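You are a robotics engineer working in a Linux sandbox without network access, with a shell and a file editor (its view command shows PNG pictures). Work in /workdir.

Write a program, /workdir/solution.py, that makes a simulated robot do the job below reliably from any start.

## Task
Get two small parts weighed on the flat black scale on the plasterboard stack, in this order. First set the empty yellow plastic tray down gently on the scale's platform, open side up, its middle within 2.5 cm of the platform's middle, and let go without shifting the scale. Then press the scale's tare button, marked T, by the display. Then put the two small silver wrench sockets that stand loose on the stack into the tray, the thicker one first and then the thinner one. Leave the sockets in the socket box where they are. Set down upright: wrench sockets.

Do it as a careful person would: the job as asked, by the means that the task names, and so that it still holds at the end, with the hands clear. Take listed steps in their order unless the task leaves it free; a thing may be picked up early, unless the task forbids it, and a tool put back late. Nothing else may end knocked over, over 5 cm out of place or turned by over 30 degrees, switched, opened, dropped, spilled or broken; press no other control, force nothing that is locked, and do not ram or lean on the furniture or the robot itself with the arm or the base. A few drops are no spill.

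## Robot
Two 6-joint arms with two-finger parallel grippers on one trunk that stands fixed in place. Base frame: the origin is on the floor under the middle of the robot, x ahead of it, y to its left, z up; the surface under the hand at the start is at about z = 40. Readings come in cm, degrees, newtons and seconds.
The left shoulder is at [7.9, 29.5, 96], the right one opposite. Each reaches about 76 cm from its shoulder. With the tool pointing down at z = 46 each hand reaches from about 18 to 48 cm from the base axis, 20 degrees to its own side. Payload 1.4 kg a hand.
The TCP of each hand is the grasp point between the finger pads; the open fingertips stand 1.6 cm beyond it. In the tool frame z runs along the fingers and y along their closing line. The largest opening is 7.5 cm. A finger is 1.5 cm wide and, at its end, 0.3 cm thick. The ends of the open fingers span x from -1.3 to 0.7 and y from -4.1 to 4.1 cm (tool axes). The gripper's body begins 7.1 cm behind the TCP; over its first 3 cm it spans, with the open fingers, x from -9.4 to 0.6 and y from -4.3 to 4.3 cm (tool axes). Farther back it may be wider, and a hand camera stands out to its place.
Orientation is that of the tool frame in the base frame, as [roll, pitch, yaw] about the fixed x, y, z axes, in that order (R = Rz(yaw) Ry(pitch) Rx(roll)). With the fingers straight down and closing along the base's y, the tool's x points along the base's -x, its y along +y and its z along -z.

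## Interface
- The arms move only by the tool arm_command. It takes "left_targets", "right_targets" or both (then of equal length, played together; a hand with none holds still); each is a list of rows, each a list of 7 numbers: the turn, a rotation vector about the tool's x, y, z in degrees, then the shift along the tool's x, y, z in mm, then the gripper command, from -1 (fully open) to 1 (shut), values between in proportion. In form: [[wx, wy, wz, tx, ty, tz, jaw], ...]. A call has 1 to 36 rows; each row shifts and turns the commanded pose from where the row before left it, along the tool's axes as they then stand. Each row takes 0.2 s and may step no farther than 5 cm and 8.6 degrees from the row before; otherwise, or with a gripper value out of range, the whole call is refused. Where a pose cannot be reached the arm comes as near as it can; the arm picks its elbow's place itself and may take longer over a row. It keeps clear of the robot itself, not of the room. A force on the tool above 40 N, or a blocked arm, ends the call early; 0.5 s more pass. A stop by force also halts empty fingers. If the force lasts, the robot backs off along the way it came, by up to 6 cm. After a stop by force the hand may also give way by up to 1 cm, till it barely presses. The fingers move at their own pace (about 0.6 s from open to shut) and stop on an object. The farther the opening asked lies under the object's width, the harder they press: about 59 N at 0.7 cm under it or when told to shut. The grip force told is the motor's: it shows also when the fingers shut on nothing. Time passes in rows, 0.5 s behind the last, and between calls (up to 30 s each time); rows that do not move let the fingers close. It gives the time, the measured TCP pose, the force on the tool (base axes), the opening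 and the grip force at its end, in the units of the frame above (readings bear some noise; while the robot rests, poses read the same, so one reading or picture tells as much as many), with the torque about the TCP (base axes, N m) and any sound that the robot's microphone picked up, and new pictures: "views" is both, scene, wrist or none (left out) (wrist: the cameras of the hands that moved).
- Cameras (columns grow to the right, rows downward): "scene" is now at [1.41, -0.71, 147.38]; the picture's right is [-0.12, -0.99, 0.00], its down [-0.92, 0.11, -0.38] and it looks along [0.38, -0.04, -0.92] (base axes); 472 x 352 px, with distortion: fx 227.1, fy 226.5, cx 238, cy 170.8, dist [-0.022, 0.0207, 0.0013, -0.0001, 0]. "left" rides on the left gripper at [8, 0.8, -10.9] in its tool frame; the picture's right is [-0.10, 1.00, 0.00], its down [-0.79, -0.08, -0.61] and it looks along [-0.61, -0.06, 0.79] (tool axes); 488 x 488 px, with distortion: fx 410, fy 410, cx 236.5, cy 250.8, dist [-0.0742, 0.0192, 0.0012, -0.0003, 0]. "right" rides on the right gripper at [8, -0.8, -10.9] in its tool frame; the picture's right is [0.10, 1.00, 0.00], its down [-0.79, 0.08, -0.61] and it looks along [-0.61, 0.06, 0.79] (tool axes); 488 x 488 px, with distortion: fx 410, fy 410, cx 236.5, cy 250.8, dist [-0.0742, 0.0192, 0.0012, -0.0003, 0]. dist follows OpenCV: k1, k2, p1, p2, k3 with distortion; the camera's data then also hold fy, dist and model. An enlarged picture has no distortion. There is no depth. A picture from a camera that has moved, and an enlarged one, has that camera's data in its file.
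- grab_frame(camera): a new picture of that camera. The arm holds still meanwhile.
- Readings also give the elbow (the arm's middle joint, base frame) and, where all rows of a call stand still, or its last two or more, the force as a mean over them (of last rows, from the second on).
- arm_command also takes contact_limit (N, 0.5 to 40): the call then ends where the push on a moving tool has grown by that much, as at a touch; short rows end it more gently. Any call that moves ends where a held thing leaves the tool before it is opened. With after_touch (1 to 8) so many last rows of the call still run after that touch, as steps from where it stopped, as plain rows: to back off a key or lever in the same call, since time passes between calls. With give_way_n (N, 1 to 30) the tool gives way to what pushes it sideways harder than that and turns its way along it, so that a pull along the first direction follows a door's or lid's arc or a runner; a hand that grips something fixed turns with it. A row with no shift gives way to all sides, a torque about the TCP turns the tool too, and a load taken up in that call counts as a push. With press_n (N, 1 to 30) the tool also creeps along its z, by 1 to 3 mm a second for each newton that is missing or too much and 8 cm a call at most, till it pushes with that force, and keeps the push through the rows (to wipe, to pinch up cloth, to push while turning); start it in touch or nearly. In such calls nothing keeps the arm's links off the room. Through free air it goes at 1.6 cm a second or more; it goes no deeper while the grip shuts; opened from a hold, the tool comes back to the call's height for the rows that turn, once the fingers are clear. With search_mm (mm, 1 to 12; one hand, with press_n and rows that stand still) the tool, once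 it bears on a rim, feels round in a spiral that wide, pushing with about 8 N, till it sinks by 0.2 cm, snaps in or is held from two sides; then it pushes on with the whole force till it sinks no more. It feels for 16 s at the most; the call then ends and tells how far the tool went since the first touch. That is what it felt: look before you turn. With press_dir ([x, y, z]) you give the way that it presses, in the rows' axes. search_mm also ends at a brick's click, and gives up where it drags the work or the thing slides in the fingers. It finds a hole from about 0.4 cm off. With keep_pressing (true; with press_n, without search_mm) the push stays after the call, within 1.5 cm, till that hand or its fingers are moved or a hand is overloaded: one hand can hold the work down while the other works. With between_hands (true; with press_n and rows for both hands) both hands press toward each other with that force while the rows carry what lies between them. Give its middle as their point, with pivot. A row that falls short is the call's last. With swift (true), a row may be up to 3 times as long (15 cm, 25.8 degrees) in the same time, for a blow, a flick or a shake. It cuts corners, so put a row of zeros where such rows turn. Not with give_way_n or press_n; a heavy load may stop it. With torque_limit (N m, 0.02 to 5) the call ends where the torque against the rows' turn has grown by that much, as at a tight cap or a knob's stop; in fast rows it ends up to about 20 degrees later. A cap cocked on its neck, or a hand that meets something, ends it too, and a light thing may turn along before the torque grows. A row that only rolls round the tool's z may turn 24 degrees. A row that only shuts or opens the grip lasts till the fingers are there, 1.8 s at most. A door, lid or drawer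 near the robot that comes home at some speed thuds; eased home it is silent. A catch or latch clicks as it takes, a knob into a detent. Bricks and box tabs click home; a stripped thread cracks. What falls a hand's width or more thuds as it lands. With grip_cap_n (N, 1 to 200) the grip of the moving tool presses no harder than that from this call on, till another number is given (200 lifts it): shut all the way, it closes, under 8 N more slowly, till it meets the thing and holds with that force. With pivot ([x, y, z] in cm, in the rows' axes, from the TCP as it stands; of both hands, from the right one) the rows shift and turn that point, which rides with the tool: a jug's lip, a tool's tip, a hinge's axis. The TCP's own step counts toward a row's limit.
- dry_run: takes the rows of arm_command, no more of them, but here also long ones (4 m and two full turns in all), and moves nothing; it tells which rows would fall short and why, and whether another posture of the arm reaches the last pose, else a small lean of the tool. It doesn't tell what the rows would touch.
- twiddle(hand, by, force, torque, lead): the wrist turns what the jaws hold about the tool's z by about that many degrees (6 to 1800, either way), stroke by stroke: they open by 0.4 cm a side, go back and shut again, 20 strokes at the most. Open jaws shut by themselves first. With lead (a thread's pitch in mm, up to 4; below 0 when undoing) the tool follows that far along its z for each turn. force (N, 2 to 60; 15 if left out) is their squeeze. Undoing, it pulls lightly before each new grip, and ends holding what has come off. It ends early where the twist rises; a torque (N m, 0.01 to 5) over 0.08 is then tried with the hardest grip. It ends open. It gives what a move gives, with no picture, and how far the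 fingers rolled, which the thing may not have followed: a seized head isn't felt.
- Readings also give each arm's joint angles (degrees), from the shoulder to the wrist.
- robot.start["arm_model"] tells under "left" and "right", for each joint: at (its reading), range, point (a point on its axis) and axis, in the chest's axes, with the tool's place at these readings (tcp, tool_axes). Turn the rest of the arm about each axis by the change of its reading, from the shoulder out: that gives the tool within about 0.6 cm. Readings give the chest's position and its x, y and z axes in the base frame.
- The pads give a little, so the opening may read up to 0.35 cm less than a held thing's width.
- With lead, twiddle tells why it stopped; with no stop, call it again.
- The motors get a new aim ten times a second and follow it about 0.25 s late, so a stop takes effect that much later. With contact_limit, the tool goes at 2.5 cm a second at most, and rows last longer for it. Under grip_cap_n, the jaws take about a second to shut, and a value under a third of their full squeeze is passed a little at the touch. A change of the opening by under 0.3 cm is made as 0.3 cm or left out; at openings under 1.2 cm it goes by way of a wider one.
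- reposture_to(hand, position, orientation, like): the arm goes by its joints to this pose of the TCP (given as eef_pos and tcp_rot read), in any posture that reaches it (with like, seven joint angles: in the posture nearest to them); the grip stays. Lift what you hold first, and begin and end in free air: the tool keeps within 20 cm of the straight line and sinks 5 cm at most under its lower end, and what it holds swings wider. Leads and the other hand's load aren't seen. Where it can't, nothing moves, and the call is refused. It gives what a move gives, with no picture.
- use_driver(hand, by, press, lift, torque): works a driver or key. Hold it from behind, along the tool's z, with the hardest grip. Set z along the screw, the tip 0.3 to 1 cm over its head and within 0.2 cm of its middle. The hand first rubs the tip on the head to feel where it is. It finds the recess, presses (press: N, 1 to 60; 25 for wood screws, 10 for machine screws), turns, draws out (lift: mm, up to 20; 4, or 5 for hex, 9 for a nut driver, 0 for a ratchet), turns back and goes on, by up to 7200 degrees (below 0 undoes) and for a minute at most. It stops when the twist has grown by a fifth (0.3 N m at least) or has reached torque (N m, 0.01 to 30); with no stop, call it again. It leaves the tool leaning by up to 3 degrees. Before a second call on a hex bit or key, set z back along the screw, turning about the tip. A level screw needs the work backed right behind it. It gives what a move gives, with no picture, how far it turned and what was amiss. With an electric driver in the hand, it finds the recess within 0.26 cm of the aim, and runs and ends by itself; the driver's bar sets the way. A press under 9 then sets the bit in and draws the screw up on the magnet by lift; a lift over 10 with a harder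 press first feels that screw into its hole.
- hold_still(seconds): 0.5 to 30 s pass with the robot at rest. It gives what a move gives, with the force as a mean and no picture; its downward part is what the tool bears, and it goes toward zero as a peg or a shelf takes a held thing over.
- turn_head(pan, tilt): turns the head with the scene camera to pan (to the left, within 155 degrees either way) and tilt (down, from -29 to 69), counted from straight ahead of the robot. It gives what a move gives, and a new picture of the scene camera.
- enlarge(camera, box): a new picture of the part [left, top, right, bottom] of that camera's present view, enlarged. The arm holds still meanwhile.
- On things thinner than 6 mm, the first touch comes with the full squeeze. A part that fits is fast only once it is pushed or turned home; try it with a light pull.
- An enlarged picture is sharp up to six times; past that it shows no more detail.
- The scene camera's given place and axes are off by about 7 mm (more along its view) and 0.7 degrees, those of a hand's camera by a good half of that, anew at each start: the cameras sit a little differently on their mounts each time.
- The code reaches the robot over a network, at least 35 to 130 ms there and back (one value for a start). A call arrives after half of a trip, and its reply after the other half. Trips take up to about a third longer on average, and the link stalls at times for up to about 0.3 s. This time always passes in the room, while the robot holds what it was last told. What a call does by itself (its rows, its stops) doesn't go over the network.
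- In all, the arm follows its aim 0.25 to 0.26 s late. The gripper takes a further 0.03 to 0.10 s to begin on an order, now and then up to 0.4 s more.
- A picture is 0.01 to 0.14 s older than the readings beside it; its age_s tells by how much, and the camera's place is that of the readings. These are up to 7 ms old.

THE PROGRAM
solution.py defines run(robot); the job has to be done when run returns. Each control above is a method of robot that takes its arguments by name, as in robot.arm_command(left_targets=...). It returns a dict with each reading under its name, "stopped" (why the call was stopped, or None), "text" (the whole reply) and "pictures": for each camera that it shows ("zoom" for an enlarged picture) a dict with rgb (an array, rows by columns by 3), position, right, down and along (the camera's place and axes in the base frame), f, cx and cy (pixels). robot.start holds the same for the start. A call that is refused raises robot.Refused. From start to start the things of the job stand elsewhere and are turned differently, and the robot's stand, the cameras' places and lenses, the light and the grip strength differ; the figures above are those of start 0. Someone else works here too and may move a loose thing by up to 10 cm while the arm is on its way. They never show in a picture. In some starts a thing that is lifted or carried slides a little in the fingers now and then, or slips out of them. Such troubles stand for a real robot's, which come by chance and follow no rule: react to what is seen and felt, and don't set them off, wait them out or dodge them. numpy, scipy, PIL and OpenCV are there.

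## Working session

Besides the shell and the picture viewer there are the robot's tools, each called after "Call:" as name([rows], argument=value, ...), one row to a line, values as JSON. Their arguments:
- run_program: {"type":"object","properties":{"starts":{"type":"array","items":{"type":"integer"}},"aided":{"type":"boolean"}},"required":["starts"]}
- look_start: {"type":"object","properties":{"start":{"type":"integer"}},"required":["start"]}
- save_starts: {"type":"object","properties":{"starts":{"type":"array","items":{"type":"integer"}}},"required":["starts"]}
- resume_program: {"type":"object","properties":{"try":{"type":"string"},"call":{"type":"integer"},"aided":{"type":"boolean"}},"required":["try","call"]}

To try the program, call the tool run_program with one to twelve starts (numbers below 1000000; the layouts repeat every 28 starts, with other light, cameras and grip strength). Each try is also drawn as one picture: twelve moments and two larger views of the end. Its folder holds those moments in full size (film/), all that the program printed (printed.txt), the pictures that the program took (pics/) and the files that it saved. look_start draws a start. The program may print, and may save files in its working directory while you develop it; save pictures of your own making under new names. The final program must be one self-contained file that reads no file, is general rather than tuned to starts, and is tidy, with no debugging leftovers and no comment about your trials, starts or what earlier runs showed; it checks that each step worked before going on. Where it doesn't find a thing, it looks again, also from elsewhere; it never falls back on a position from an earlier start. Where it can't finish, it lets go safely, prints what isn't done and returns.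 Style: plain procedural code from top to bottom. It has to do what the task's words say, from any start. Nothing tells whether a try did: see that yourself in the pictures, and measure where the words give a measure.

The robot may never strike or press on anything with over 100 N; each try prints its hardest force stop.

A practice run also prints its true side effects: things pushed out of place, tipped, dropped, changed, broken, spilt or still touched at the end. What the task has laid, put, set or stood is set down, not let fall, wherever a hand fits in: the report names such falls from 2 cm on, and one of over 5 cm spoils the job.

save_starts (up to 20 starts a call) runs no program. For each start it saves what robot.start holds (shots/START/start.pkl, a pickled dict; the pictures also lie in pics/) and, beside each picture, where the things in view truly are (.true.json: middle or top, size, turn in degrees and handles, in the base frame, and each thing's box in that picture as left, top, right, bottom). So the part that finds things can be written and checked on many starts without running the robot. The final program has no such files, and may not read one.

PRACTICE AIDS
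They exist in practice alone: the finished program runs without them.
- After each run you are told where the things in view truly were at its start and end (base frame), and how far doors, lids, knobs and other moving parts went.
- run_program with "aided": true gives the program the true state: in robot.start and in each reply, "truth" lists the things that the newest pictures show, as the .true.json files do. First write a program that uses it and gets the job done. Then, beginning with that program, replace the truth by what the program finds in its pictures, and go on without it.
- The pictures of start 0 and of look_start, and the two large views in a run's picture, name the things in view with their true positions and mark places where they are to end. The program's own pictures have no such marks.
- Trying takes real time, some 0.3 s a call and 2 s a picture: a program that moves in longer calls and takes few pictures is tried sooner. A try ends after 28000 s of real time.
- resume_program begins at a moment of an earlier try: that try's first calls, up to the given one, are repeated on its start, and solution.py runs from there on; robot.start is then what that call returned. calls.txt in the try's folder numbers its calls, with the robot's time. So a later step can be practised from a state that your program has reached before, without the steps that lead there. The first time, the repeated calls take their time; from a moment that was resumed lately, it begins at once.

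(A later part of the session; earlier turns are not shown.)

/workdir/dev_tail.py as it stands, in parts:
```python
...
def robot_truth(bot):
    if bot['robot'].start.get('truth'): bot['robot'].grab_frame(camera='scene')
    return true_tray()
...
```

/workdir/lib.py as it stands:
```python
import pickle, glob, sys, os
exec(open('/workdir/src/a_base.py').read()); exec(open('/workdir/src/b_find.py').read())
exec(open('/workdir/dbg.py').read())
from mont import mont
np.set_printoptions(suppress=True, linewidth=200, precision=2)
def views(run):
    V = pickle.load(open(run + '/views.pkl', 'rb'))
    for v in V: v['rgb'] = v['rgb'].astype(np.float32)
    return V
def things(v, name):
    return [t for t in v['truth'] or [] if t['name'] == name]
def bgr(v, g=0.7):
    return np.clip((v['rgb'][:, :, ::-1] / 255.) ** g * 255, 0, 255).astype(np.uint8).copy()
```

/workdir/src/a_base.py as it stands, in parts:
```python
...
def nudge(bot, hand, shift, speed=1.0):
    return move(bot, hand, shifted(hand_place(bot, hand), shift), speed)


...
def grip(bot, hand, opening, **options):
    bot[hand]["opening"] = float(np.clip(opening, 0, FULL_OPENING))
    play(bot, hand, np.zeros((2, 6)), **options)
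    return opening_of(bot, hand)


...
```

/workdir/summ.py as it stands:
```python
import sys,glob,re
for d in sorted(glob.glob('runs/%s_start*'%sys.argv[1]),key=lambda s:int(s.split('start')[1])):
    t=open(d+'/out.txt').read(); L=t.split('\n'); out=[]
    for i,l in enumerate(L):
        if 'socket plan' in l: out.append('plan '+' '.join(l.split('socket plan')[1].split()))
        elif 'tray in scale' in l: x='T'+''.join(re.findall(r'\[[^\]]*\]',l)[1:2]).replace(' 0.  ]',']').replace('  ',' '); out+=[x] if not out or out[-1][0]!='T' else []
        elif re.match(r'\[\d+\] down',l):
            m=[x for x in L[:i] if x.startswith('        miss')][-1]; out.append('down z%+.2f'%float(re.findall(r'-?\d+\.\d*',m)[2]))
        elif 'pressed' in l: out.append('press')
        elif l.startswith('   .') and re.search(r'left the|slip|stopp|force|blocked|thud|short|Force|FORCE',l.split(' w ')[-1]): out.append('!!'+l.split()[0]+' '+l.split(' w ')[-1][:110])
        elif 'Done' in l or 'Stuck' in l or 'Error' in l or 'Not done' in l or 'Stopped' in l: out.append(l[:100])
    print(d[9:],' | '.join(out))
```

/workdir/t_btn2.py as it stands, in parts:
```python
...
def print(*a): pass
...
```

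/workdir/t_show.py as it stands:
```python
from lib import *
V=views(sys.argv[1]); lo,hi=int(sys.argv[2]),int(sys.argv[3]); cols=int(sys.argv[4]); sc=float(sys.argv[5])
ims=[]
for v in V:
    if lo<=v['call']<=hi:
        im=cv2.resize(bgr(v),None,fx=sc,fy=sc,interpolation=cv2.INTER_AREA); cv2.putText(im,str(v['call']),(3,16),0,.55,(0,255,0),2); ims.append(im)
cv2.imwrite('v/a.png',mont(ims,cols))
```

Call:
run_program(starts=[80,178,186,192,180,183,188,191])

```text
start 80: the program ran to its end; ended at 182 s after 103 calls; force stops 0; side effects: none; picture: runs/031_start80/film.png
truly, at the start (base frame, cm): tees tray middle [48.7, -23.6, 42.2], turned -178.0 degrees; mixing scale pan top [54.0, 3.2, 41.8], turned -178.0 degrees; mixing scale tare button middle [48.3, 13.4, 41.9], slid to -0.0 (shut 0.0, open 0.2); wrench socket middle [53.0, 21.5, 41.3], turned 99.0 degrees; tees tray top [48.7, -23.6, 40.3], turned -178.0 degrees; wrench socket middle [40.1, 28.7, 41.3], turned 47.0 degrees; mixing scale middle [54.0, 5.0, 40.9], turned -178.0 degrees; battery pack middle [58.4, -57.9, 43.8], turned -176.0 degrees; grey wire offcut middle [57.9, 37.7, 40.7]; twin and earth drum middle [49.2, 49.0, 45.5], turned -150.0 degrees
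truly, at the end (base frame, cm): tees tray middle [53.7, 1.9, 44.0], turned -179.0 degrees; mixing scale pan top [54.0, 3.2, 41.8], turned -178.0 degrees; mixing scale tare button middle [48.3, 13.4, 41.9], slid to -0.0 (shut 0.0, open 0.2); wrench socket middle [50.0, 7.3, 43.5], turned 95.0 degrees; tees tray top [53.7, 1.9, 42.1], turned -179.0 degrees; wrench socket middle [50.0, 3.3, 43.5], turned 46.0 degrees; twin and earth drum middle [49.2, 49.0, 45.5], turned -150.0 degrees; battery pack middle [58.4, -57.9, 43.8], turned -176.0 degrees; grey wire offcut middle [57.9, 37.7, 40.7]
truly, parts that move: mixing scale tare button slides from 0 (shut) to 2 (open) mm: -0 at the start, -0 to 1.9 on the way, -0 at the end; angle grinder switch slides from 0 (shut) to 12 (open) mm: 0 at the start, 0 to 0 on the way, 0 at the end; black tool case lid turns from 0 (shut) to 105 (open) degrees: -0 at the start, -0 to -0 on the way, -0 at the end; black tool case handle turns from 0 (shut) to 90 (open) degrees: -0 at the start, -0 to -0 on the way, -0 at the end

start 178: the program ran to its end; ended at 180 s after 101 calls; force stops 0; side effects: none; picture: runs/031_start178/film.png
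truly, at the start (base frame, cm): tees tray middle [58.7, -26.8, 42.2], turned -178.0 degrees; mixing scale pan top [54.0, 3.2, 41.8], turned -178.0 degrees; mixing scale tare button middle [48.3, 13.4, 41.9], slid to -0.0 (shut 0.0, open 0.2); wrench socket middle [52.0, 19.0, 41.3], turned -180.0 degrees; tees tray top [58.7, -26.8, 40.3], turned -178.0 degrees; wrench socket middle [37.8, 20.0, 41.3], turned 58.0 degrees; mixing scale middle [54.0, 5.0, 40.9], turned -178.0 degrees; battery pack middle [58.4, -57.9, 43.8], turned -176.0 degrees; grey wire offcut middle [57.9, 37.7, 40.7]
truly, at the end (base frame, cm): tees tray middle [53.5, 1.8, 44.0], turned -178.0 degrees; mixing scale pan top [54.0, 3.2, 41.8], turned -178.0 degrees; mixing scale tare button middle [48.3, 13.4, 41.9], slid to -0.0 (shut 0.0, open 0.2); wrench socket middle [49.7, 7.2, 43.5], turned 178.0 degrees; tees tray top [53.5, 1.8, 42.1], turned -178.0 degrees; wrench socket middle [52.3, 3.5, 43.5], turned 28.0 degrees; twin and earth drum middle [49.2, 49.0, 45.5], turned -150.0 degrees; battery pack middle [58.4, -57.9, 43.8], turned -176.0 degrees; grey wire offcut middle [57.9, 37.7, 40.7]
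truly, parts that move: mixing scale tare button slides from 0 (shut) to 2 (open) mm: -0 at the start, -0 to 2 on the way, -0 at the end; bare grinder spindle turns from 0 (shut) to 360 (open) degrees: -0 at the start, -0 to -0 on the way, -0 at the end; angle grinder switch slides from 0 (shut) to 12 (open) mm: 0 at the start, 0 to 0 on the way, 0 at the end; black tool case lid turns from 0 (shut) to 105 (open) degrees: -0 at the start, -0 to -0 on the way, -0 at the end; black tool case handle turns from 0 (shut) to 90 (open) degrees: -0 at the start, -0 to -0 on the way, -0 at the end

start 186: the program ran to its end; ended at 178 s after 101 calls; force stops 0; side effects: none; picture: runs/031_start186/film.png
truly, at the start (base frame, cm): tees tray middle [54.1, -19.8, 42.2], turned -178.0 degrees; mixing scale pan top [54.0, 3.2, 41.8], turned -178.0 degrees; mixing scale tare button middle [48.3, 13.4, 41.9], slid to -0.0 (shut 0.0, open 0.2); wrench socket middle [47.8, 19.3, 41.3], turned -21.0 degrees; tees tray top [54.1, -19.8, 40.3], turned -178.0 degrees; wrench socket middle [39.4, 21.5, 41.3], turned -110.0 degrees; mixing scale middle [54.0, 5.0, 40.9], turned -178.0 degrees; battery pack middle [58.4, -57.9, 43.8], turned -176.0 degrees; grey wire offcut middle [57.9, 37.7, 40.7]; twin and earth drum middle [49.2, 49.0, 45.5], turned -150.0 degrees
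truly, at the end (base frame, cm): tees tray middle [53.2, 1.7, 44.0], turned -179.0 degrees; mixing scale pan top [54.1, 3.2, 41.8], turned -178.0 degrees; mixing scale tare button middle [48.3, 13.4, 41.9], slid to -0.0 (shut 0.0, open 0.2); wrench socket middle [49.2, 7.6, 43.5], turned -23.0 degrees; tees tray top [53.2, 1.7, 42.1], turned -179.0 degrees; wrench socket middle [49.2, 3.2, 43.5], turned -110.0 degrees; twin and earth drum middle [49.2, 49.0, 45.5], turned -150.0 degrees; battery pack middle [58.4, -57.9, 43.8], turned -176.0 degrees; grey wire offcut middle [57.9, 37.7, 40.7]
truly, parts that move: mixing scale tare button slides from 0 (shut) to 2 (open) mm: -0 at the start, -0 to 2 on the way, -0 at the end; black tool case lid turns from 0 (shut) to 105 (open) degrees: -0 at the start, -0 to -0 on the way, -0 at the end

start 192: the program ran to its end; ended at 183 s after 103 calls; force stops 0; side effects: none; picture: runs/031_start192/film.png
truly, at the start (base frame, cm): tees tray middle [48.7, -23.6, 42.2], turned -178.0 degrees; mixing scale pan top [54.1, 3.2, 41.8], turned -178.0 degrees; mixing scale tare button middle [48.3, 13.4, 41.9], slid to -0.0 (shut 0.0, open 0.2); wrench socket middle [53.0, 21.5, 41.3], turned 99.0 degrees; tees tray top [48.7, -23.6, 40.3], turned -178.0 degrees; wrench socket middle [40.1, 28.7, 41.3], turned 47.0 degrees; mixing scale middle [54.0, 5.0, 40.9], turned -178.0 degrees; grey wire offcut middle [57.9, 37.7, 40.7]; twin and earth drum middle [49.2, 49.0, 45.5], turned -150.0 degrees
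truly, at the end (base frame, cm): tees tray middle [53.7, 1.4, 44.0], turned -178.0 degrees; mixing scale pan top [54.1, 3.2, 41.8], turned -178.0 degrees; mixing scale tare button middle [48.3, 13.4, 41.9], slid to -0.0 (shut 0.0, open 0.2); wrench socket middle [49.8, 6.8, 43.5], turned 97.0 degrees; tees tray top [53.7, 1.4, 42.1], turned -178.0 degrees; wrench socket middle [50.6, 1.6, 43.5], turned 35.0 degrees; twin and earth drum middle [49.2, 49.0, 45.5], turned -150.0 degrees; battery pack middle [58.4, -57.9, 43.8], turned -176.0 degrees; grey wire offcut middle [57.9, 37.7, 40.7]
truly, parts that move: mixing scale tare button slides from 0 (shut) to 2 (open) mm: -0 at the start, -0 to 2 on the way, -0 at the end; angle grinder switch slides from 0 (shut) to 12 (open) mm: 0 at the start, 0 to 0 on the way, 0 at the end; bare grinder spindle turns from 0 (shut) to 360 (open) degrees: -0 at the start, -0 to -0 on the way, -0 at the end; black tool case lid turns from 0 (shut) to 105 (open) degrees: -0 at the start, -0 to -0 on the way, -0 at the end

start 180: the program ran to its end; ended at 153 s after 105 calls; force stops 0; side effects: none; picture: runs/031_start180/film.png
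truly, at the start (base frame, cm): tees tray middle [44.0, -18.8, 42.2], turned -178.0 degrees; mixing scale pan top [44.0, 3.2, 41.8], turned -178.0 degrees; mixing scale tare button middle [38.3, 13.4, 41.9], slid to -0.0 (shut 0.0, open 0.2); wrench socket middle [37.6, 19.9, 41.3], turned 57.0 degrees; tees tray top [44.0, -18.8, 40.3], turned -178.0 degrees; wrench socket middle [29.4, 26.2, 41.3], turned 83.0 degrees; battery pack middle [48.4, -57.9, 43.8], turned -176.0 degrees; mixing scale middle [44.0, 5.0, 40.9], turned -178.0 degrees; angle grinder middle [64.3, -56.3, 46.0], turned -176.0 degrees; angle grinder switch middle [66.8, -56.6, 46.8], slid to 0.0 (shut 0.0, open 1.2); grey wire offcut middle [47.9, 37.7, 40.7]; twin and earth drum middle [39.2, 49.0, 45.5], turned -150.0 degrees
truly, at the end (base frame, cm): tees tray middle [43.7, 1.9, 44.0], turned -179.0 degrees; mixing scale pan top [44.0, 3.2, 41.8], turned -178.0 degrees; mixing scale tare button middle [38.3, 13.4, 41.9], slid to -0.0 (shut 0.0, open 0.2); wrench socket middle [39.2, 7.5, 43.5], turned 57.0 degrees; tees tray top [43.7, 1.9, 42.1], turned -179.0 degrees; wrench socket middle [39.6, 2.8, 43.5], turned 80.0 degrees; twin and earth drum middle [39.2, 49.0, 45.5], turned -150.0 degrees; battery pack middle [48.4, -57.9, 43.8], turned -176.0 degrees; grey wire offcut middle [47.9, 37.7, 40.7]
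truly, parts that move: mixing scale tare button slides from 0 (shut) to 2 (open) mm: -0 at the start, -0 to 2 on the way, -0 at the end; angle grinder switch slides from 0 (shut) to 12 (open) mm: 0 at the start, 0 to 0 on the way, 0 at the end; black tool case lid turns from 0 (shut) to 105 (open) degrees: -0 at the start, -0 to -0 on the way, -0 at the end; black tool case handle turns from 0 (shut) to 90 (open) degrees: -0 at the start, -0 to -0 on the way, -0 at the end

start 183: the program ran to its end; ended at 195 s after 126 calls; force stops 0; side effects: none; picture: runs/031_start183/film.png
truly, at the start (base frame, cm): tees tray middle [55.7, -30.9, 42.2], turned -178.0 degrees; mixing scale pan top [49.0, -1.8, 41.8], turned -178.0 degrees; mixing scale tare button middle [43.3, 8.4, 41.9], slid to -0.0 (shut 0.0, open 0.2); wrench socket middle [53.4, 14.2, 41.3], turned -164.0 degrees; tees tray top [55.7, -30.9, 40.3], turned -178.0 degrees; wrench socket middle [41.9, 16.6, 41.3], turned 154.0 degrees; mixing scale middle [49.0, 0.0, 40.9], turned -178.0 degrees; battery pack middle [53.4, -62.9, 43.8], turned -176.0 degrees; grey wire offcut middle [52.9, 32.7, 40.7]; twin and earth drum middle [44.2, 44.0, 45.5], turned -150.0 degrees
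truly, at the end (base frame, cm): tees tray middle [50.0, -2.9, 44.0], turned -179.0 degrees; mixing scale pan top [49.0, -1.8, 41.8], turned -178.0 degrees; mixing scale tare button middle [43.3, 8.4, 41.9], slid to -0.0 (shut 0.0, open 0.2); wrench socket middle [46.0, 2.4, 43.5], turned -165.0 degrees; tees tray top [50.0, -2.9, 42.1], turned -179.0 degrees; wrench socket middle [50.4, 2.7, 43.5], turned 124.0 degrees; twin and earth drum middle [44.2, 44.0, 45.5], turned -150.0 degrees; grey wire offcut middle [52.9, 32.7, 40.7]; battery pack middle [53.4, -62.9, 43.8], turned -176.0 degrees
truly, parts that move: mixing scale tare button slides from 0 (shut) to 2 (open) mm: -0 at the start, -0 to 2 on the way, -0 at the end; bare grinder spindle turns from 0 (shut) to 360 (open) degrees: -0 at the start, -0 to -0 on the way, -0 at the end; angle grinder switch slides from 0 (shut) to 12 (open) mm: 0 at the start, 0 to 0 on the way, 0 at the end; black tool case lid turns from 0 (shut) to 105 (open) degrees: -0 at the start, -0 to -0 on the way, -0 at the end; black tool case handle turns from 0 (shut) to 90 (open) degrees: -0 at the start, -0 to -0 on the way, -0 at the end

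start 188: the program ran to its end; ended at 160 s after 101 calls; force stops 0; side effects: none; picture: runs/031_start188/film.png
truly, at the start (base frame, cm): tees tray middle [58.2, -19.2, 42.2], turned -178.0 degrees; mixing scale pan top [49.1, 8.2, 41.8], turned -178.0 degrees; mixing scale tare button middle [43.3, 18.4, 41.9], slid to -0.0 (shut 0.0, open 0.2); wrench socket middle [47.0, 24.0, 41.3], turned 180.0 degrees; tees tray top [58.2, -19.2, 40.3], turned -178.0 degrees; wrench socket middle [37.0, 28.4, 41.3], turned 56.0 degrees; grey wire offcut middle [52.9, 42.7, 40.7]; mixing scale middle [49.0, 10.0, 40.9], turned -178.0 degrees; twin and earth drum middle [44.2, 54.0, 45.5], turned -150.0 degrees; battery pack middle [53.4, -52.9, 43.8], turned -176.0 degrees
truly, at the end (base frame, cm): tees tray middle [49.0, 6.8, 44.0], turned -179.0 degrees; mixing scale pan top [49.1, 8.2, 41.8], turned -178.0 degrees; mixing scale tare button middle [43.3, 18.4, 41.9], slid to -0.0 (shut 0.0, open 0.2); wrench socket middle [44.6, 12.1, 43.5], turned -180.0 degrees; tees tray top [49.0, 6.8, 42.1], turned -179.0 degrees; wrench socket middle [45.0, 7.6, 43.5], turned 56.0 degrees; twin and earth drum middle [44.2, 54.0, 45.5], turned -150.0 degrees; battery pack middle [53.4, -52.9, 43.8], turned -176.0 degrees; grey wire offcut middle [52.9, 42.7, 40.7]
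truly, parts that move: mixing scale tare button slides from 0 (shut) to 2 (open) mm: -0 at the start, -0 to 2 on the way, -0 at the end; bare grinder spindle turns from 0 (shut) to 360 (open) degrees: -0 at the start, -0 to -0 on the way, -0 at the end; black tool case lid turns from 0 (shut) to 105 (open) degrees: -0 at the start, -0 to -0 on the way, -0 at the end

start 191: the program ran to its end; ended at 157 s after 109 calls; force stops 0; side effects: none; picture: runs/031_start191/film.png
truly, at the start (base frame, cm): tees tray middle [48.0, -30.9, 42.2], turned -178.0 degrees; mixing scale pan top [44.1, 3.2, 41.8], turned -178.0 degrees; mixing scale tare button middle [38.3, 13.4, 41.9], slid to -0.0 (shut 0.0, open 0.2); wrench socket middle [42.0, 19.0, 41.3], turned 180.0 degrees; tees tray top [48.0, -30.9, 40.3], turned -178.0 degrees; wrench socket middle [27.8, 18.7, 41.3], turned -69.0 degrees; mixing scale middle [44.0, 5.0, 40.9], turned -178.0 degrees; grey wire offcut middle [47.9, 37.7, 40.7]; twin and earth drum middle [39.2, 49.0, 45.5], turned -150.0 degrees
truly, at the end (base frame, cm): tees tray middle [43.7, 1.8, 44.0], turned -178.0 degrees; mixing scale pan top [44.1, 3.2, 41.8], turned -178.0 degrees; mixing scale tare button middle [38.3, 13.4, 41.9], slid to -0.0 (shut 0.0, open 0.2); wrench socket middle [39.3, 7.1, 43.5], turned 180.0 degrees; tees tray top [43.7, 1.8, 42.1], turned -178.0 degrees; wrench socket middle [43.2, 7.3, 43.5], turned -85.0 degrees; twin and earth drum middle [39.2, 49.0, 45.5], turned -150.0 degrees; grey wire offcut middle [47.9, 37.7, 40.7]; battery pack middle [48.4, -57.9, 43.8], turned -176.0 degrees
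truly, parts that move: mixing scale tare button slides from 0 (shut) to 2 (open) mm: -0 at the start, -0 to 2 on the way, -0 at the end; bare grinder spindle turns from 0 (shut) to 360 (open) degrees: -0 at the start, -0 to -0 on the way, -0 at the end; black tool case lid turns from 0 (shut) to 105 (open) degrees: -0 at the start, -0 to -0 on the way, -0 at the end; black tool case handle turns from 0 (shut) to 90 (open) degrees: -0 at the start, -0 to -0 on the way, -0 at the end
```

```bash
cd /workdir; cp -r src src_031; python summ.py 031; python t_miss.py 31 | grep start | cut -c1-170; for d in runs/031_start*; do echo $d; grep -h "on tray\|] button\|pressed\|spare\|held up" $d/out.txt | cut -c1-120 | head -14; done | head -130
```

```text
start80 T[ -6.2 -26.6 -1.8] | down z+0.41 | T[ 0.1 -1.24 ] | press | T[ 0.12 -1.25 ] | plan 1.4 0.4 left 36 0 [-3.5 5.5 0.4] 0 | down z-0.02 | T[-0.27 -1.23 ] | plan 0.8 0.15 left 36 0 [-4. 1.5 0.4] 0 | down z+0.34 | T[-0.53 -1.25 ] | [103] Done: the tray stands on the tared scale with both sockets in it.
start178 T[ 3.74 -30.1  -1.8 ] | down z+0.23 | T[-0.52 -1.32 ] | press | T[-0.52 -1.31 ] | plan 1.9 0.4 left 36 0 [-3.5 5.5 0.4] 0 | down z-0.03 | T[-0.61 -1.3 ] | plan 0.8 0.4 left 41 0 [-1. 2. 0.4] -30 | down z+0.16 | T[-0.63 -1.29 ] | [101] Done: the tray stands on the tared scale with both sockets in it.
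start180 T[ -0.53 -21.15 -1.8 ] | down z+0.23 | T[-0.55 -1.01 -0. ] | press | T[-0.54 -1.01 -0. ] | plan 3.2 0.4 left 18 0 [-4. 5.5 0.4] 0 | down z+0.00 | T[-0.55 -1.01 -0. ] | plan 3.2 0.4 left 18 0 [-4. 1. 0.4] 0 | !!.83 3.56 0.1  ["left hand out of reach, approached as far as the arm can: row 10 (row 10: the arm would meet the r | down z+0.15 | T[-0.55 -0.99 -0. ] | [105] Done: the tray stands on the tared scale with both sockets in it.
start183 T[ 5.79 -29.23 -1.8 ] | !!.26 0.0 45.4 stopped in row 8 (right hand): the held thing left the tool; the commanded pose is now the measured o | T[ 3.67 -23.31 -1.8 ] | down z+0.72 | T[ 0.83 -0.95 ] | press | T[ 0.85 -0.95 ] | plan 1.9 0.4 left 36 0 [-3.5 5.5 0.4] 0 | down z-0.01 | T[ 0.77 -0.94 ] | plan 3.2 0.15 left 36 0 [0.5 5.5 0.4] -30 | down z-0.03 | T[ 0.84 -0.96 ] | [126] Done: the tray stands on the tared scale with both sockets in it.
start186 T[ -0.75 -23.13 -1.8 ] | down z-0.03 | T[-0.87 -1.49 ] | press | T[-0.86 -1.49 ] | plan 2.5 0.15 left 36 0 [-4. 6. 0.4] 0 | down z+0.13 | T[-1.  -1.48 ] | plan 0.8 0.15 left 36 0 [-4. 2. 0.4] 0 | down z+0.27 | T[-1.04 -1.51 ] | [101] Done: the tray stands on the tared scale with both sockets in it.
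start188 T[ 8.32 -27.76 -1.8 ] | down z+0.23 | T[-0.12 -1.28 ] | press | T[-0.12 -1.28 ] | plan 3.2 0.4 left 18 0 [-4. 5.5 0.4] 0 | down z+0.04 | T[-0.09 -1.28 ] | plan 3.2 0.4 left 18 0 [-4. 1. 0.4] 0 | down z+0.13 | T[-0.1 -1.3 0. ] | [101] Done: the tray stands on the tared scale with both sockets in it.
start191 T[ 2.85 -34.12 -1.8 ] | down z+0.10 | T[-0.57 -1.25 ] | press | T[-0.57 -1.25 ] | plan 3.2 0.4 left 18 0 [-4. 5.5 0.4] 0 | down z+0.04 | T[-0.54 -1.26 ] | plan 3.2 0.4 left 18 0 [-0. 5.5 0.4] -15 | !!.87 3.55 0.0  ["left hand out of reach, approached as far as the arm can: row 10 (row 10: the arm would meet the r | down z+0.17 | T[-0.54 -1.26 ] | [109] Done: the tray stands on the tared scale with both sockets in it.
start192 T[ -6.22 -26.67 -1.8 ] | down z+0.23 | T[-0.39 -1.42 ] | press | T[-0.38 -1.44 ] | plan 1.4 0.4 left 36 0 [-3.5 5.5 0.4] 0 | down z+0.00 | T[-0.46 -1.41 ] | plan 0.8 0.15 left 41 0 [-3. 0.5 0.4] -15 | down z+0.30 | T[-0.65 -1.68 ] | [103] Done: the tray stands on the tared scale with both sockets in it.
031_start178 50 l [18.9, 99.8, 0.0, 73.6, -21.0, 91.1, 25.8] miss [-1.1  0.3 -1.4] F [ 1.7 -1.7 -3.2] [32.5, 20.9, 91.5] ['[150.0, -90.0]']
031_start183 26 r [-2.0, 92.5, 0.0, 85.6, -28.4, 87.7, -1.8] miss [ 1.1 -3.8  0. ] F [0.5 0.3 0.1] [34.41, -30.99, 94.78] ['120.0, -120.0]']
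runs/031_start178
[13] spare 2.5 right 0 4.0 36
[15] on tray ('err', [0.43, -0.8, -0.3], [2.7, -1.6, -0.5])
[17] on tray ('err', [0.41, -0.38, -0.27], [2.6, -1.5, -0.6])
[19] on tray ('err', [0.4, -0.62, -0.4], [2.8, -1.3, -0.4])
[21] on tray ('err', [0.4, -0.62, -0.49], [2.8, -1.2, -0.2])
[40] button plan 4.0 27 left
[42] on tray ('err', [0.33, -0.73, -0.52], [2.8, 0.8, 1.6])
[44] on tray ('err', [0.34, -0.9, -0.82], [3.3, 0.5, 2.0])
[44] button 0.99 ('err', [0.34, -0.75, -0.85], [3.3, 0.5, 2.0]) off [-4.33  0.09  8.24]
[46] on tray ('err', [0.46, -0.91, -0.81], [2.9, 0.8, 2.1])
[46] button 0.95 ('err', [0.45, -0.8, -0.82], [2.9, 0.8, 2.1]) off [-0.04 -0.03  3.03]
[48] on tray ('err', [0.58, -0.92, -0.97], [2.9, 0.7, 2.3])
[48] button 0.91 ('err', [0.58, -0.78, -0.99], [2.9, 0.7, 2.3]) off [-0.22  0.02  1.03]
[49] pressed [0.02 0.   0.13] 1
runs/031_start180
[13] spare 4.0 right 0 0.0 20
[15] on tray ('err', [-0.87, 1.46, -0.18], [-0.6, 0.1, -0.3])
[17] on tray ('err', [-0.87, 1.94, -0.32], [-0.7, 0.0, -0.2])
[19] on tray ('err', [-0.84, 1.93, -0.33], [-0.9, 0.1, -0.2])
[21] on tray ('err', [-0.77, 1.86, -0.29], [-1.2, 0.2, -0.0])
[40] button plan 4.0 15 left
[42] on tray ('err', [-1.31, 3.09, 0.32], [-1.7, 3.7, 1.1])
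[44] on tray ('err', [-1.17, 2.07, 0.1], [-1.1, 3.1, 0.4])
[44] button 0.97 ('err', [-1.07, 2.08, 0.07], [-1.1, 3.1, 0.4]) off [-4.43 -0.68  8.29]
[46] on tray ('err', [-1.07, 1.98, 0.01], [-0.9, 3.0, 0.1])
[46] button 0.96 ('err', [-1.01, 1.96, 0.0], [-0.9, 3.0, 0.1]) off [-0.11 -0.15  3.06]
[48] on tray ('err', [-1.26, 1.96, 0.11], [-0.7, 3.6, 1.1])
[48] button 0.93 ('err', [-1.13, 1.96, 0.07], [-0.7, 3.6, 1.1]) off [0.14 0.05 0.95]
[49] pressed [ 0.07  0.09 -0.21] 1
runs/031_start183
[13] spare 3.2 right 0 4.0 31
[15] on tray ('err', [-0.0, -0.28, -0.36], [0.2, -0.8, -1.5])
[17] on tray ('err', [-0.06, 0.19, -0.39], [0.6, -0.7, -1.5])
[19] on tray ('err', [-0.07, -0.1, -0.4], [0.4, -0.7, -1.5])
[21] on tray ('err', [-0.09, -0.07, -0.54], [0.4, -0.6, -1.3])
[34] spare 4.0 right 0 2.0 31
[36] on tray ('err', [-0.01, -0.3, -0.38], [0.1, -0.9, -1.5])
[38] on tray ('err', [-0.13, 0.12, -0.42], [0.5, -0.8, -1.5])
[40] on tray ('err', [-0.13, 0.05, -0.38], [0.0, -0.8, -1.7])
[42] on tray ('err', [-0.12, -0.18, -0.49], [0.2, -0.6, -1.4])
[61] button plan 4.0 21 left
[63] on tray ('err', [-0.64, 1.85, 0.32], [-3.4, 2.9, 1.7])
[65] on tray ('err', [-0.34, 1.17, 0.56], [-3.1, 2.9, 1.4])
[65] button 0.97 ('err', [-0.23, 1.29, 0.47], [-3.1, 2.9, 1.4]) off [-4.42 -0.38  7.72]
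runs/031_start186
[13] spare 4.0 right 0 4.0 31
[15] on tray ('err', [0.65, -1.18, -0.35], [2.0, 0.1, 1.7])
[17] on tray ('err', [0.82, -0.84, -0.33], [2.0, 0.3, 1.7])
[19] on tray ('err', [0.83, -0.78, -0.35], [2.0, 0.4, 1.7])
[21] on tray ('err', [0.77, -0.83, -0.43], [2.2, 0.6, 1.6])
[40] button plan 4.0 33 left
[42] on tray ('err', [-0.12, -1.16, -0.82], [1.2, -1.9, -0.9])
[44] on tray ('err', [-0.18, -1.58, -1.07], [1.5, -2.0, -0.5])
[44] button 0.97 ('err', [-0.3, -1.31, -1.06], [1.5, -2.0, -0.5]) off [-4.1  -0.25  8.38]
[46] on tray ('err', [-0.07, -1.66, -0.97], [1.3, -1.8, -0.5])
[46] button 0.92 ('err', [-0.25, -1.41, -0.92], [1.3, -1.8, -0.5]) off [0.09 0.04 2.96]
[48] on tray ('err', [-0.03, -1.67, -1.05], [1.7, -1.8, -0.0])
[48] button 0.89 ('err', [-0.17, -1.38, -1.03], [1.7, -1.8, -0.0]) off [-0.19  0.08  0.99]
[49] pressed [-0.19  0.07 -0.02] 1
runs/031_start188
[13] spare 2.5 right 0 4.0 36
[15] on tray ('err', [-0.68, -0.01, -0.21], [-0.1, -1.8, -2.3])
[17] on tray ('err', [-0.88, 0.38, -0.24], [0.6, -1.8, -2.7])
[19] on tray ('err', [-0.9, 0.29, -0.21], [0.0, -1.8, -3.1])
[21] on tray ('err', [-0.82, -0.02, -0.29], [-0.1, -1.7, -2.5])
[40] button plan 4.0 15 left
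[42] on tray ('err', [-0.82, 0.29, 0.03], [-1.1, 0.4, -3.9])
[44] on tray ('err', [-0.58, -0.24, 0.07], [-1.0, 0.3, -4.2])
[44] button 0.95 ('err', [-0.51, -0.03, 0.0], [-1.0, 0.3, -4.2]) off [-4.08 -0.44  8.02]
[46] on tray ('err', [-0.46, -0.21, -0.01], [-1.0, 0.3, -4.3])
[46] button 0.95 ('err', [-0.42, -0.01, -0.06], [-1.0, 0.3, -4.3]) off [0.09 0.07 2.99]
[48] on tray ('err', [-0.61, -0.09, 0.15], [-1.0, 0.4, -4.2])
[48] button 1.0 ('err', [-0.55, 0.17, 0.07], [-1.0, 0.4, -4.2]) off [0.17 0.11 0.8 ]
[49] pressed [ 0.17  0.11 -0.25] 1
runs/031_start191
[17] spare 4.0 right 0 0.0 31
[19] on tray ('err', [-2.39, -0.08, 0.53], [1.1, -0.6, -6.1])
[21] on tray ('err', [-2.31, 0.75, 1.49], [1.1, 0.1, -5.8])
[23] on tray ('err', [-2.24, 0.79, 1.53], [0.9, 0.3, -5.8])
[25] on tray ('err', [-2.47, 0.7, 1.62], [1.1, 0.3, -5.5])
[27] on tray ('err', [-2.36, 0.68, 1.41], [0.9, 0.2, -5.3])
[46] button plan 4.0 15 left
[48] on tray ('err', [-1.99, 0.19, 0.04], [2.1, -0.4, -3.3])
[50] on tray ('err', [-2.07, -0.08, -0.42], [2.2, -0.8, -2.7])
[50] button 0.96 ('err', [-2.07, -0.04, -0.42], [2.2, -0.8, -2.7]) off [-4.28  0.07  8.49]
[52] on tray ('err', [-1.97, -0.02, -0.39], [2.2, -0.6, -2.6])
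[52] button 0.98 ('err', [-1.95, 0.01, -0.39], [2.2, -0.6, -2.6]) off [-0.09  0.15  3.  ]
[54] on tray ('err', [-2.06, 0.1, -0.29], [2.0, -0.5, -2.9])
[54] button 1.0 ('err', [-2.06, 0.16, -0.3], [2.0, -0.5, -2.9]) off [0.16 0.11 0.89]
runs/031_start192
[13] spare 3.2 right 0 4.0 36
[15] on tray ('err', [-1.0, 0.31, -0.98], [-1.8, -5.8, 0.7])
[17] on tray ('err', [-1.55, 0.0, -1.35], [-0.6, -5.9, -0.1])
[19] on tray ('err', [-1.45, -0.12, -1.45], [-0.2, -5.7, 0.0])
[21] on tray ('err', [-1.27, -0.07, -1.62], [-0.0, -5.6, 0.0])
[40] button plan 4.0 33 left
[42] on tray ('err', [-1.24, 0.01, -0.26], [-0.3, -1.8, -1.5])
[44] on tray ('err', [-1.19, -0.32, -0.18], [0.3, -1.4, -1.1])
[44] button 0.97 ('err', [-1.36, -0.01, -0.15], [0.3, -1.4, -1.1]) off [-3.96 -0.13  7.92]
[46] on tray ('err', [-0.96, -0.41, -0.41], [-0.2, -1.4, -1.0])
[46] button 0.98 ('err', [-1.11, -0.15, -0.38], [-0.2, -1.4, -1.0]) off [-0.06 -0.12  3.17]
[48] on tray ('err', [-0.79, -0.44, -0.52], [-0.2, -1.5, -1.0])
[48] button 0.91 ('err', [-0.99, -0.15, -0.47], [-0.2, -1.5, -1.0]) off [-0.12  0.14  0.99]
[49] pressed [-0.1   0.12 -0.05] 1
runs/031_start80
[13] spare 4.0 right 0 4.0 41
[15] on tray ('err', [-0.82, -0.67, -1.06], [-1.5, -6.1, 0.7])
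[17] on tray ('err', [-1.41, -0.98, -1.37], [-0.2, -6.3, -0.0])
[19] on tray ('err', [-1.53, -1.02, -1.31], [0.0, -6.3, -0.1])
[21] on tray ('err', [-1.32, -0.93, -1.6], [0.3, -6.2, -0.1])
[40] button plan 3.2 33 left
[42] on tray ('err', [-1.26, -0.89, -0.25], [0.4, -1.8, -1.2])
[44] on tray ('err', [-1.35, -1.26, 0.17], [0.9, -1.3, -0.7])
[44] button 0.97 ('err', [-1.46, -1.0, 0.17], [0.9, -1.3, -0.7]) off [-3.68 -0.29  7.94]
[46] on tray ('err', [-1.12, -1.35, -0.09], [0.5, -1.3, -0.8])
[46] button 0.98 ('err', [-1.27, -1.15, -0.04], [0.5, -1.3, -0.8]) off [-0.35 -0.04  3.05]
[48] on tray ('err', [-1.05, -1.38, -0.14], [0.9, -1.3, -0.2])
[48] button 0.91 ('err', [-1.18, -1.15, -0.11], [0.9, -1.3, -0.2]) off [-0.22  0.08  0.95]
[49] pressed [-0.09  0.13 -0.02] 1
```

```bash
cd /workdir && grep -v "tray support" runs/031_start183/out.txt | sed -n '/^\[21\]/,/button plan/p' | cut -c1-260; cat runs/031_start183/printed.txt | tail -5; python t_show.py runs/031_start183 21 60 6 0.55
```

```text
[21] on tray ('err', [-0.09, -0.07, -0.54], [0.4, -0.6, -1.3])
   .22 27.3 r 2  [51.97, -40.99, 43.01] F [-1.0, 0.4, 3.4] w 1.96 0.1  
   .23 28.4 r 2 {'grip_cap_n': 200} [51.99, -41.01, 43.02] F [1.1, 0.2, 1.0] w 0.26 60.3  
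   .24 30.6 r 8  [50.71, -40.85, 46.75] F [0.7, -0.2, -4.9] w 0.26 59.8  
        miss [-1.26  0.16 -0.86] [-0.   2.   0.4]
[25] tray [  6.03 -27.41   1.84] [ 0.2  2.  -0.4] 0.26 ['TRUE']
   .26 33.4 r 12  [49.45, -30.99, 47.56] F [0.5, 0.3, 0.1] w 0.0 45.4 stopped in row 8 (right hand): the held thing left the tool; the commanded pose is now the measured one ['stopped in row 8 (right hand): the held thing left the tool; the commanded pose is n
        miss [ 1.07 -3.75  0.04] [ 0.1 -0.2 -0.1]
   .27 34.4 r 2  [49.49, -31.0, 47.59] F [0.9, 0.6, 0.0] w 0.4 0.1  
   .28 35.5 r 2  [49.45, -30.99, 47.58] F [-0.1, -0.5, -0.4] w 1.99 0.1  
   .29 38.1 r 10  [49.3, -30.96, 52.98] F [1.7, -0.5, -4.0] w 1.99 0.0  
        miss [-0.15  0.03 -0.1 ] [0. 0. 0.]
   .30 39.7 r 5  [46.55, -31.0, 56.46] F [2.6, -0.4, -4.9] w 1.99 0.1  
        miss [-0.18  0.04 -0.03] [-0.   0.3  0.2]
   .31 42.7 r 12  [29.97, -44.81, 71.61] F [-2.9, 1.3, 0.1] w 1.99 0.0  
        miss [0.06 0.12 0.15] [-0. -0. -0.]
[34] tray in scale [  3.67 -23.31  -1.8 ] -3.5 ['TRUE']
[34] spare 4.0 right 0 2.0 31
   .35 46.0 r 12  [43.16, -25.08, 57.09] F [-3.4, -2.5, 3.6] w 7.5 0.0  
        miss [ 0.2  -0.14  0.09] [ 0.2 -0.3 -0.1]
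[36] on tray ('err', [-0.01, -0.3, -0.38], [0.1, -0.9, -1.5])
   .37 49.9 r 16  [45.58, -34.61, 50.21] F [-0.3, 1.5, 2.9] w 7.5 0.0  
        miss [-0.06 -0.03  0.04] [ 0.1  0.2 -0.2]
[38] on tray ('err', [-0.13, 0.12, -0.42], [0.5, -0.8, -1.5])
   .39 52.6 r 10  [49.59, -35.18, 47.14] F [-1.7, 2.3, 4.4] w 7.5 0.0  
        miss [ 0.05 -0.07  0.07] [ 0.2 -0.1 -0.1]
[40] on tray ('err', [-0.13, 0.05, -0.38], [0.0, -0.8, -1.7])
   .41 55.1 r 9  [51.01, -35.14, 43.1] F [-3.3, -0.5, 5.3] w 7.5 0.0  
        miss [-0.01 -0.06 -0.  ] [-0.1 -0.2 -0.2]
[42] on tray ('err', [-0.12, -0.18, -0.49], [0.2, -0.6, -1.4])
   .43 56.6 r 2  [51.0, -35.07, 43.11] F [-2.6, 0.6, 2.9] w 2.02 0.1  
   .44 57.7 r 2 {'grip_cap_n': 200} [50.94, -34.98, 43.1] F [-2.6, 0.6, 4.5] w 0.26 60.0  
   .45 59.9 r 8  [50.0, -34.96, 47.08] F [3.0, -0.7, -6.2] w 0.26 60.3  
        miss [-0.93  0.02 -0.62] [0.1 1.6 0. ]
[46] tray [  4.02 -22.09   2.12] [-0.   1.6 -3.9] 0.26 ['TRUE']
   .47 62.6 r 10  [49.03, -24.25, 47.56] F [0.8, -0.2, -4.4] w 0.24 60.1  
        miss [-0.1  -0.39 -0.04] [ 0.9  0.2 -0.5]
[48] tray [  2.09 -11.29   2.35] [-1.8  0.2 -0.2] 0.24 ['TRUE']
   .49 65.4 r 10  [47.22, -13.27, 47.46] F [-2.7, -3.0, 4.3] w 0.24 59.7  
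        miss [ 0.26 -0.2   0.15] [ 0.5 -0.5 -0.2]
[50] tray [ 0.5  -0.41  2.35] [-1.2 -0.5 -0.3] 0.24 ['TRUE']
   .51 67.2 r 5  [47.63, -12.85, 46.4] F [-2.3, -1.0, 3.8] w 0.24 60.0  
        miss [ 0.13 -0.2  -0.01] [ 0.4 -0.3 -0. ]
[52] tray [0.87 0.11 1.44] [-0.3 -0.3 -0.2] 0.24 ['TRUE']
   .53 68.3 r 2  [48.05, -12.49, 45.93] F [-1.7, -1.5, 4.8] w 0.24 60.5  
        miss [0.54 0.2  0.31] [-0.1 -0.6  0.2]
[54] tray [1.32 0.46 1.08] [ 0.3 -0.6 -0. ] 0.24 ['TRUE']
   .55 70.9 r 9  [48.1, -12.48, 45.64] F [1.2, 0.0, 1.7] w 0.24 60.1  
        miss [1.31 0.45 0.72] [-0.5 -2.1  0.7]
[55] down ['TRUE']
   .56 71.9 r 2  [47.52, -12.61, 45.34] F [-1.3, -1.6, 4.3] w 0.68 0.0  
   .57 73.9 r 2  [47.66, -12.67, 45.4] F [-0.3, 0.7, -0.5] w 2.28 0.0  
   .58 76.7 r 11  [47.01, -12.88, 50.35] F [2.0, 0.1, -4.5] w 2.28 0.0  
        miss [-0.64 -0.21 -0.55] [ 0.2  0.9 -0. ]
   .59 78.4 r 6  [44.28, -12.92, 56.45] F [2.5, 1.4, -6.0] w 2.28 0.1  
        miss [-0.12  0.17 -0.07] [-0.3  0.5  0.3]
   .60 81.7 r 13  [29.86, -44.74, 71.45] F [3.2, -1.8, -4.3] w 2.28 0.0  
        miss [-0.02  0.07 -0.06] [-0.2 -0.4  0.2]
[61] tray in scale [ 0.83 -0.95  0.  ] 0.2 ['TRUE']
[61] button plan 4.0 21 left
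```

View /workdir/v/a.png

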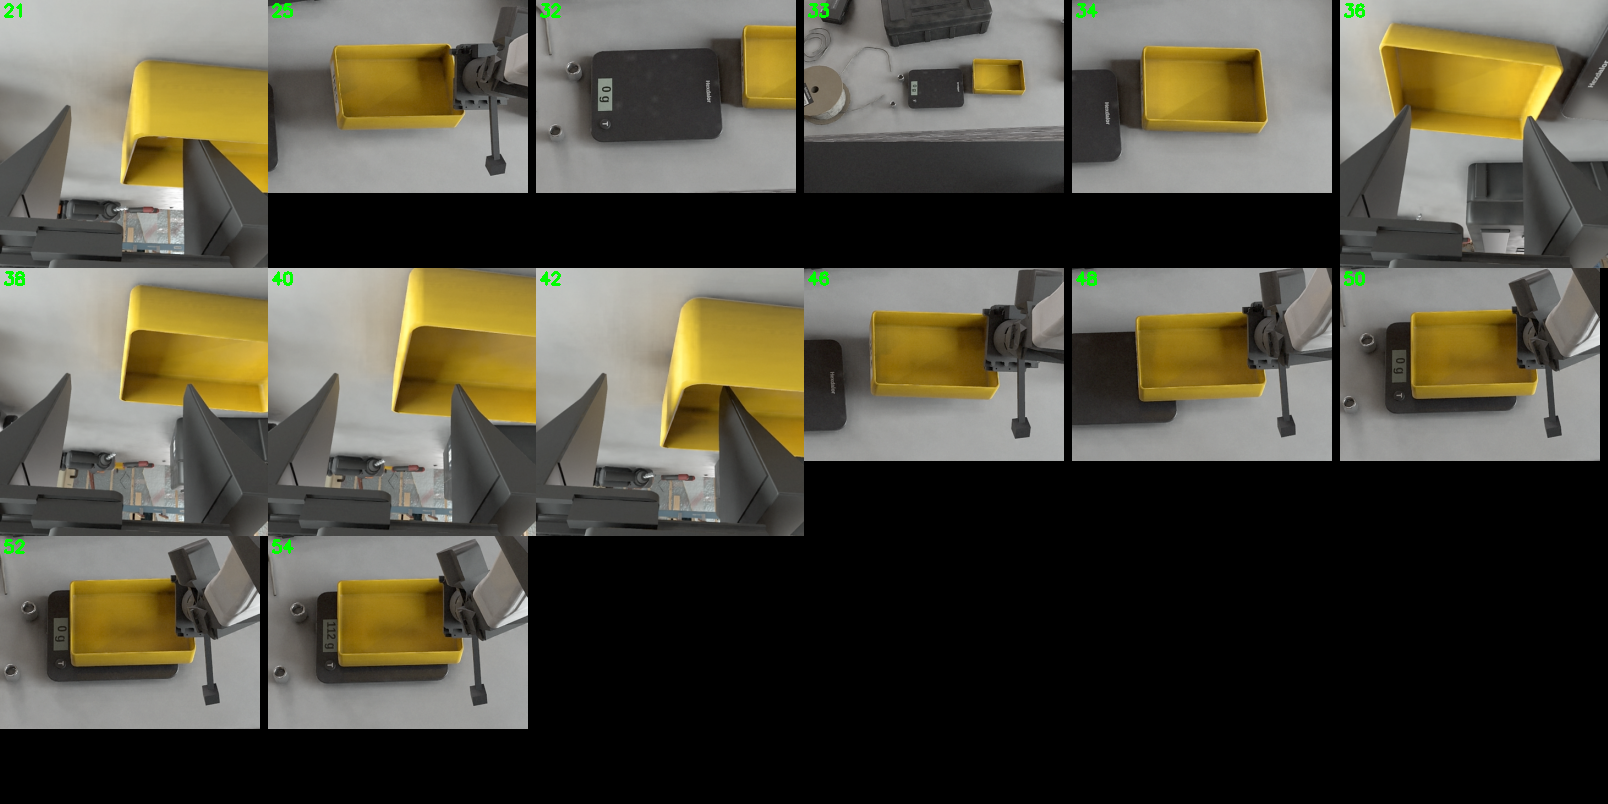

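```bash
cd /workdir && cat > src/x_drop.py <<'EOF'

_watch, _dropped = watch_tray, []
def watch_tray(bot, hand, hold, over_scale):
    tray = _watch(bot, hand, hold, over_scale)
    if over_scale and not _dropped:
        _dropped.append(1)
        extra = int(abs(bot["robot"].start["left_eef_pos"][0]) * 100) % 4
        nudge(bot, hand, np.array([0, 1.5 * extra - 1.0, 0]))
        grip(bot, hand, 3.0); bot["robot"].hold_still(seconds=1)
        nudge(bot, hand, np.array([0, 0, 3.0])); grip(bot, hand, 0.0)
        print('DROPPED', extra, robot_truth(bot))
        raise Slipped()
    return tray
class Slipped(Exception): pass
_carry = carry_tray
def carry_tray(bot, hand, flipped):
    try: _carry(bot, hand, flipped)
    except Slipped: pass
def load_tray(bot): pass
def tare(bot): pass
EOF
./build.sh src/a_base.py src/b_find.py src/c_tray.py src/d_sockets.py src/x_drop.py
```

```text
(no output)
```

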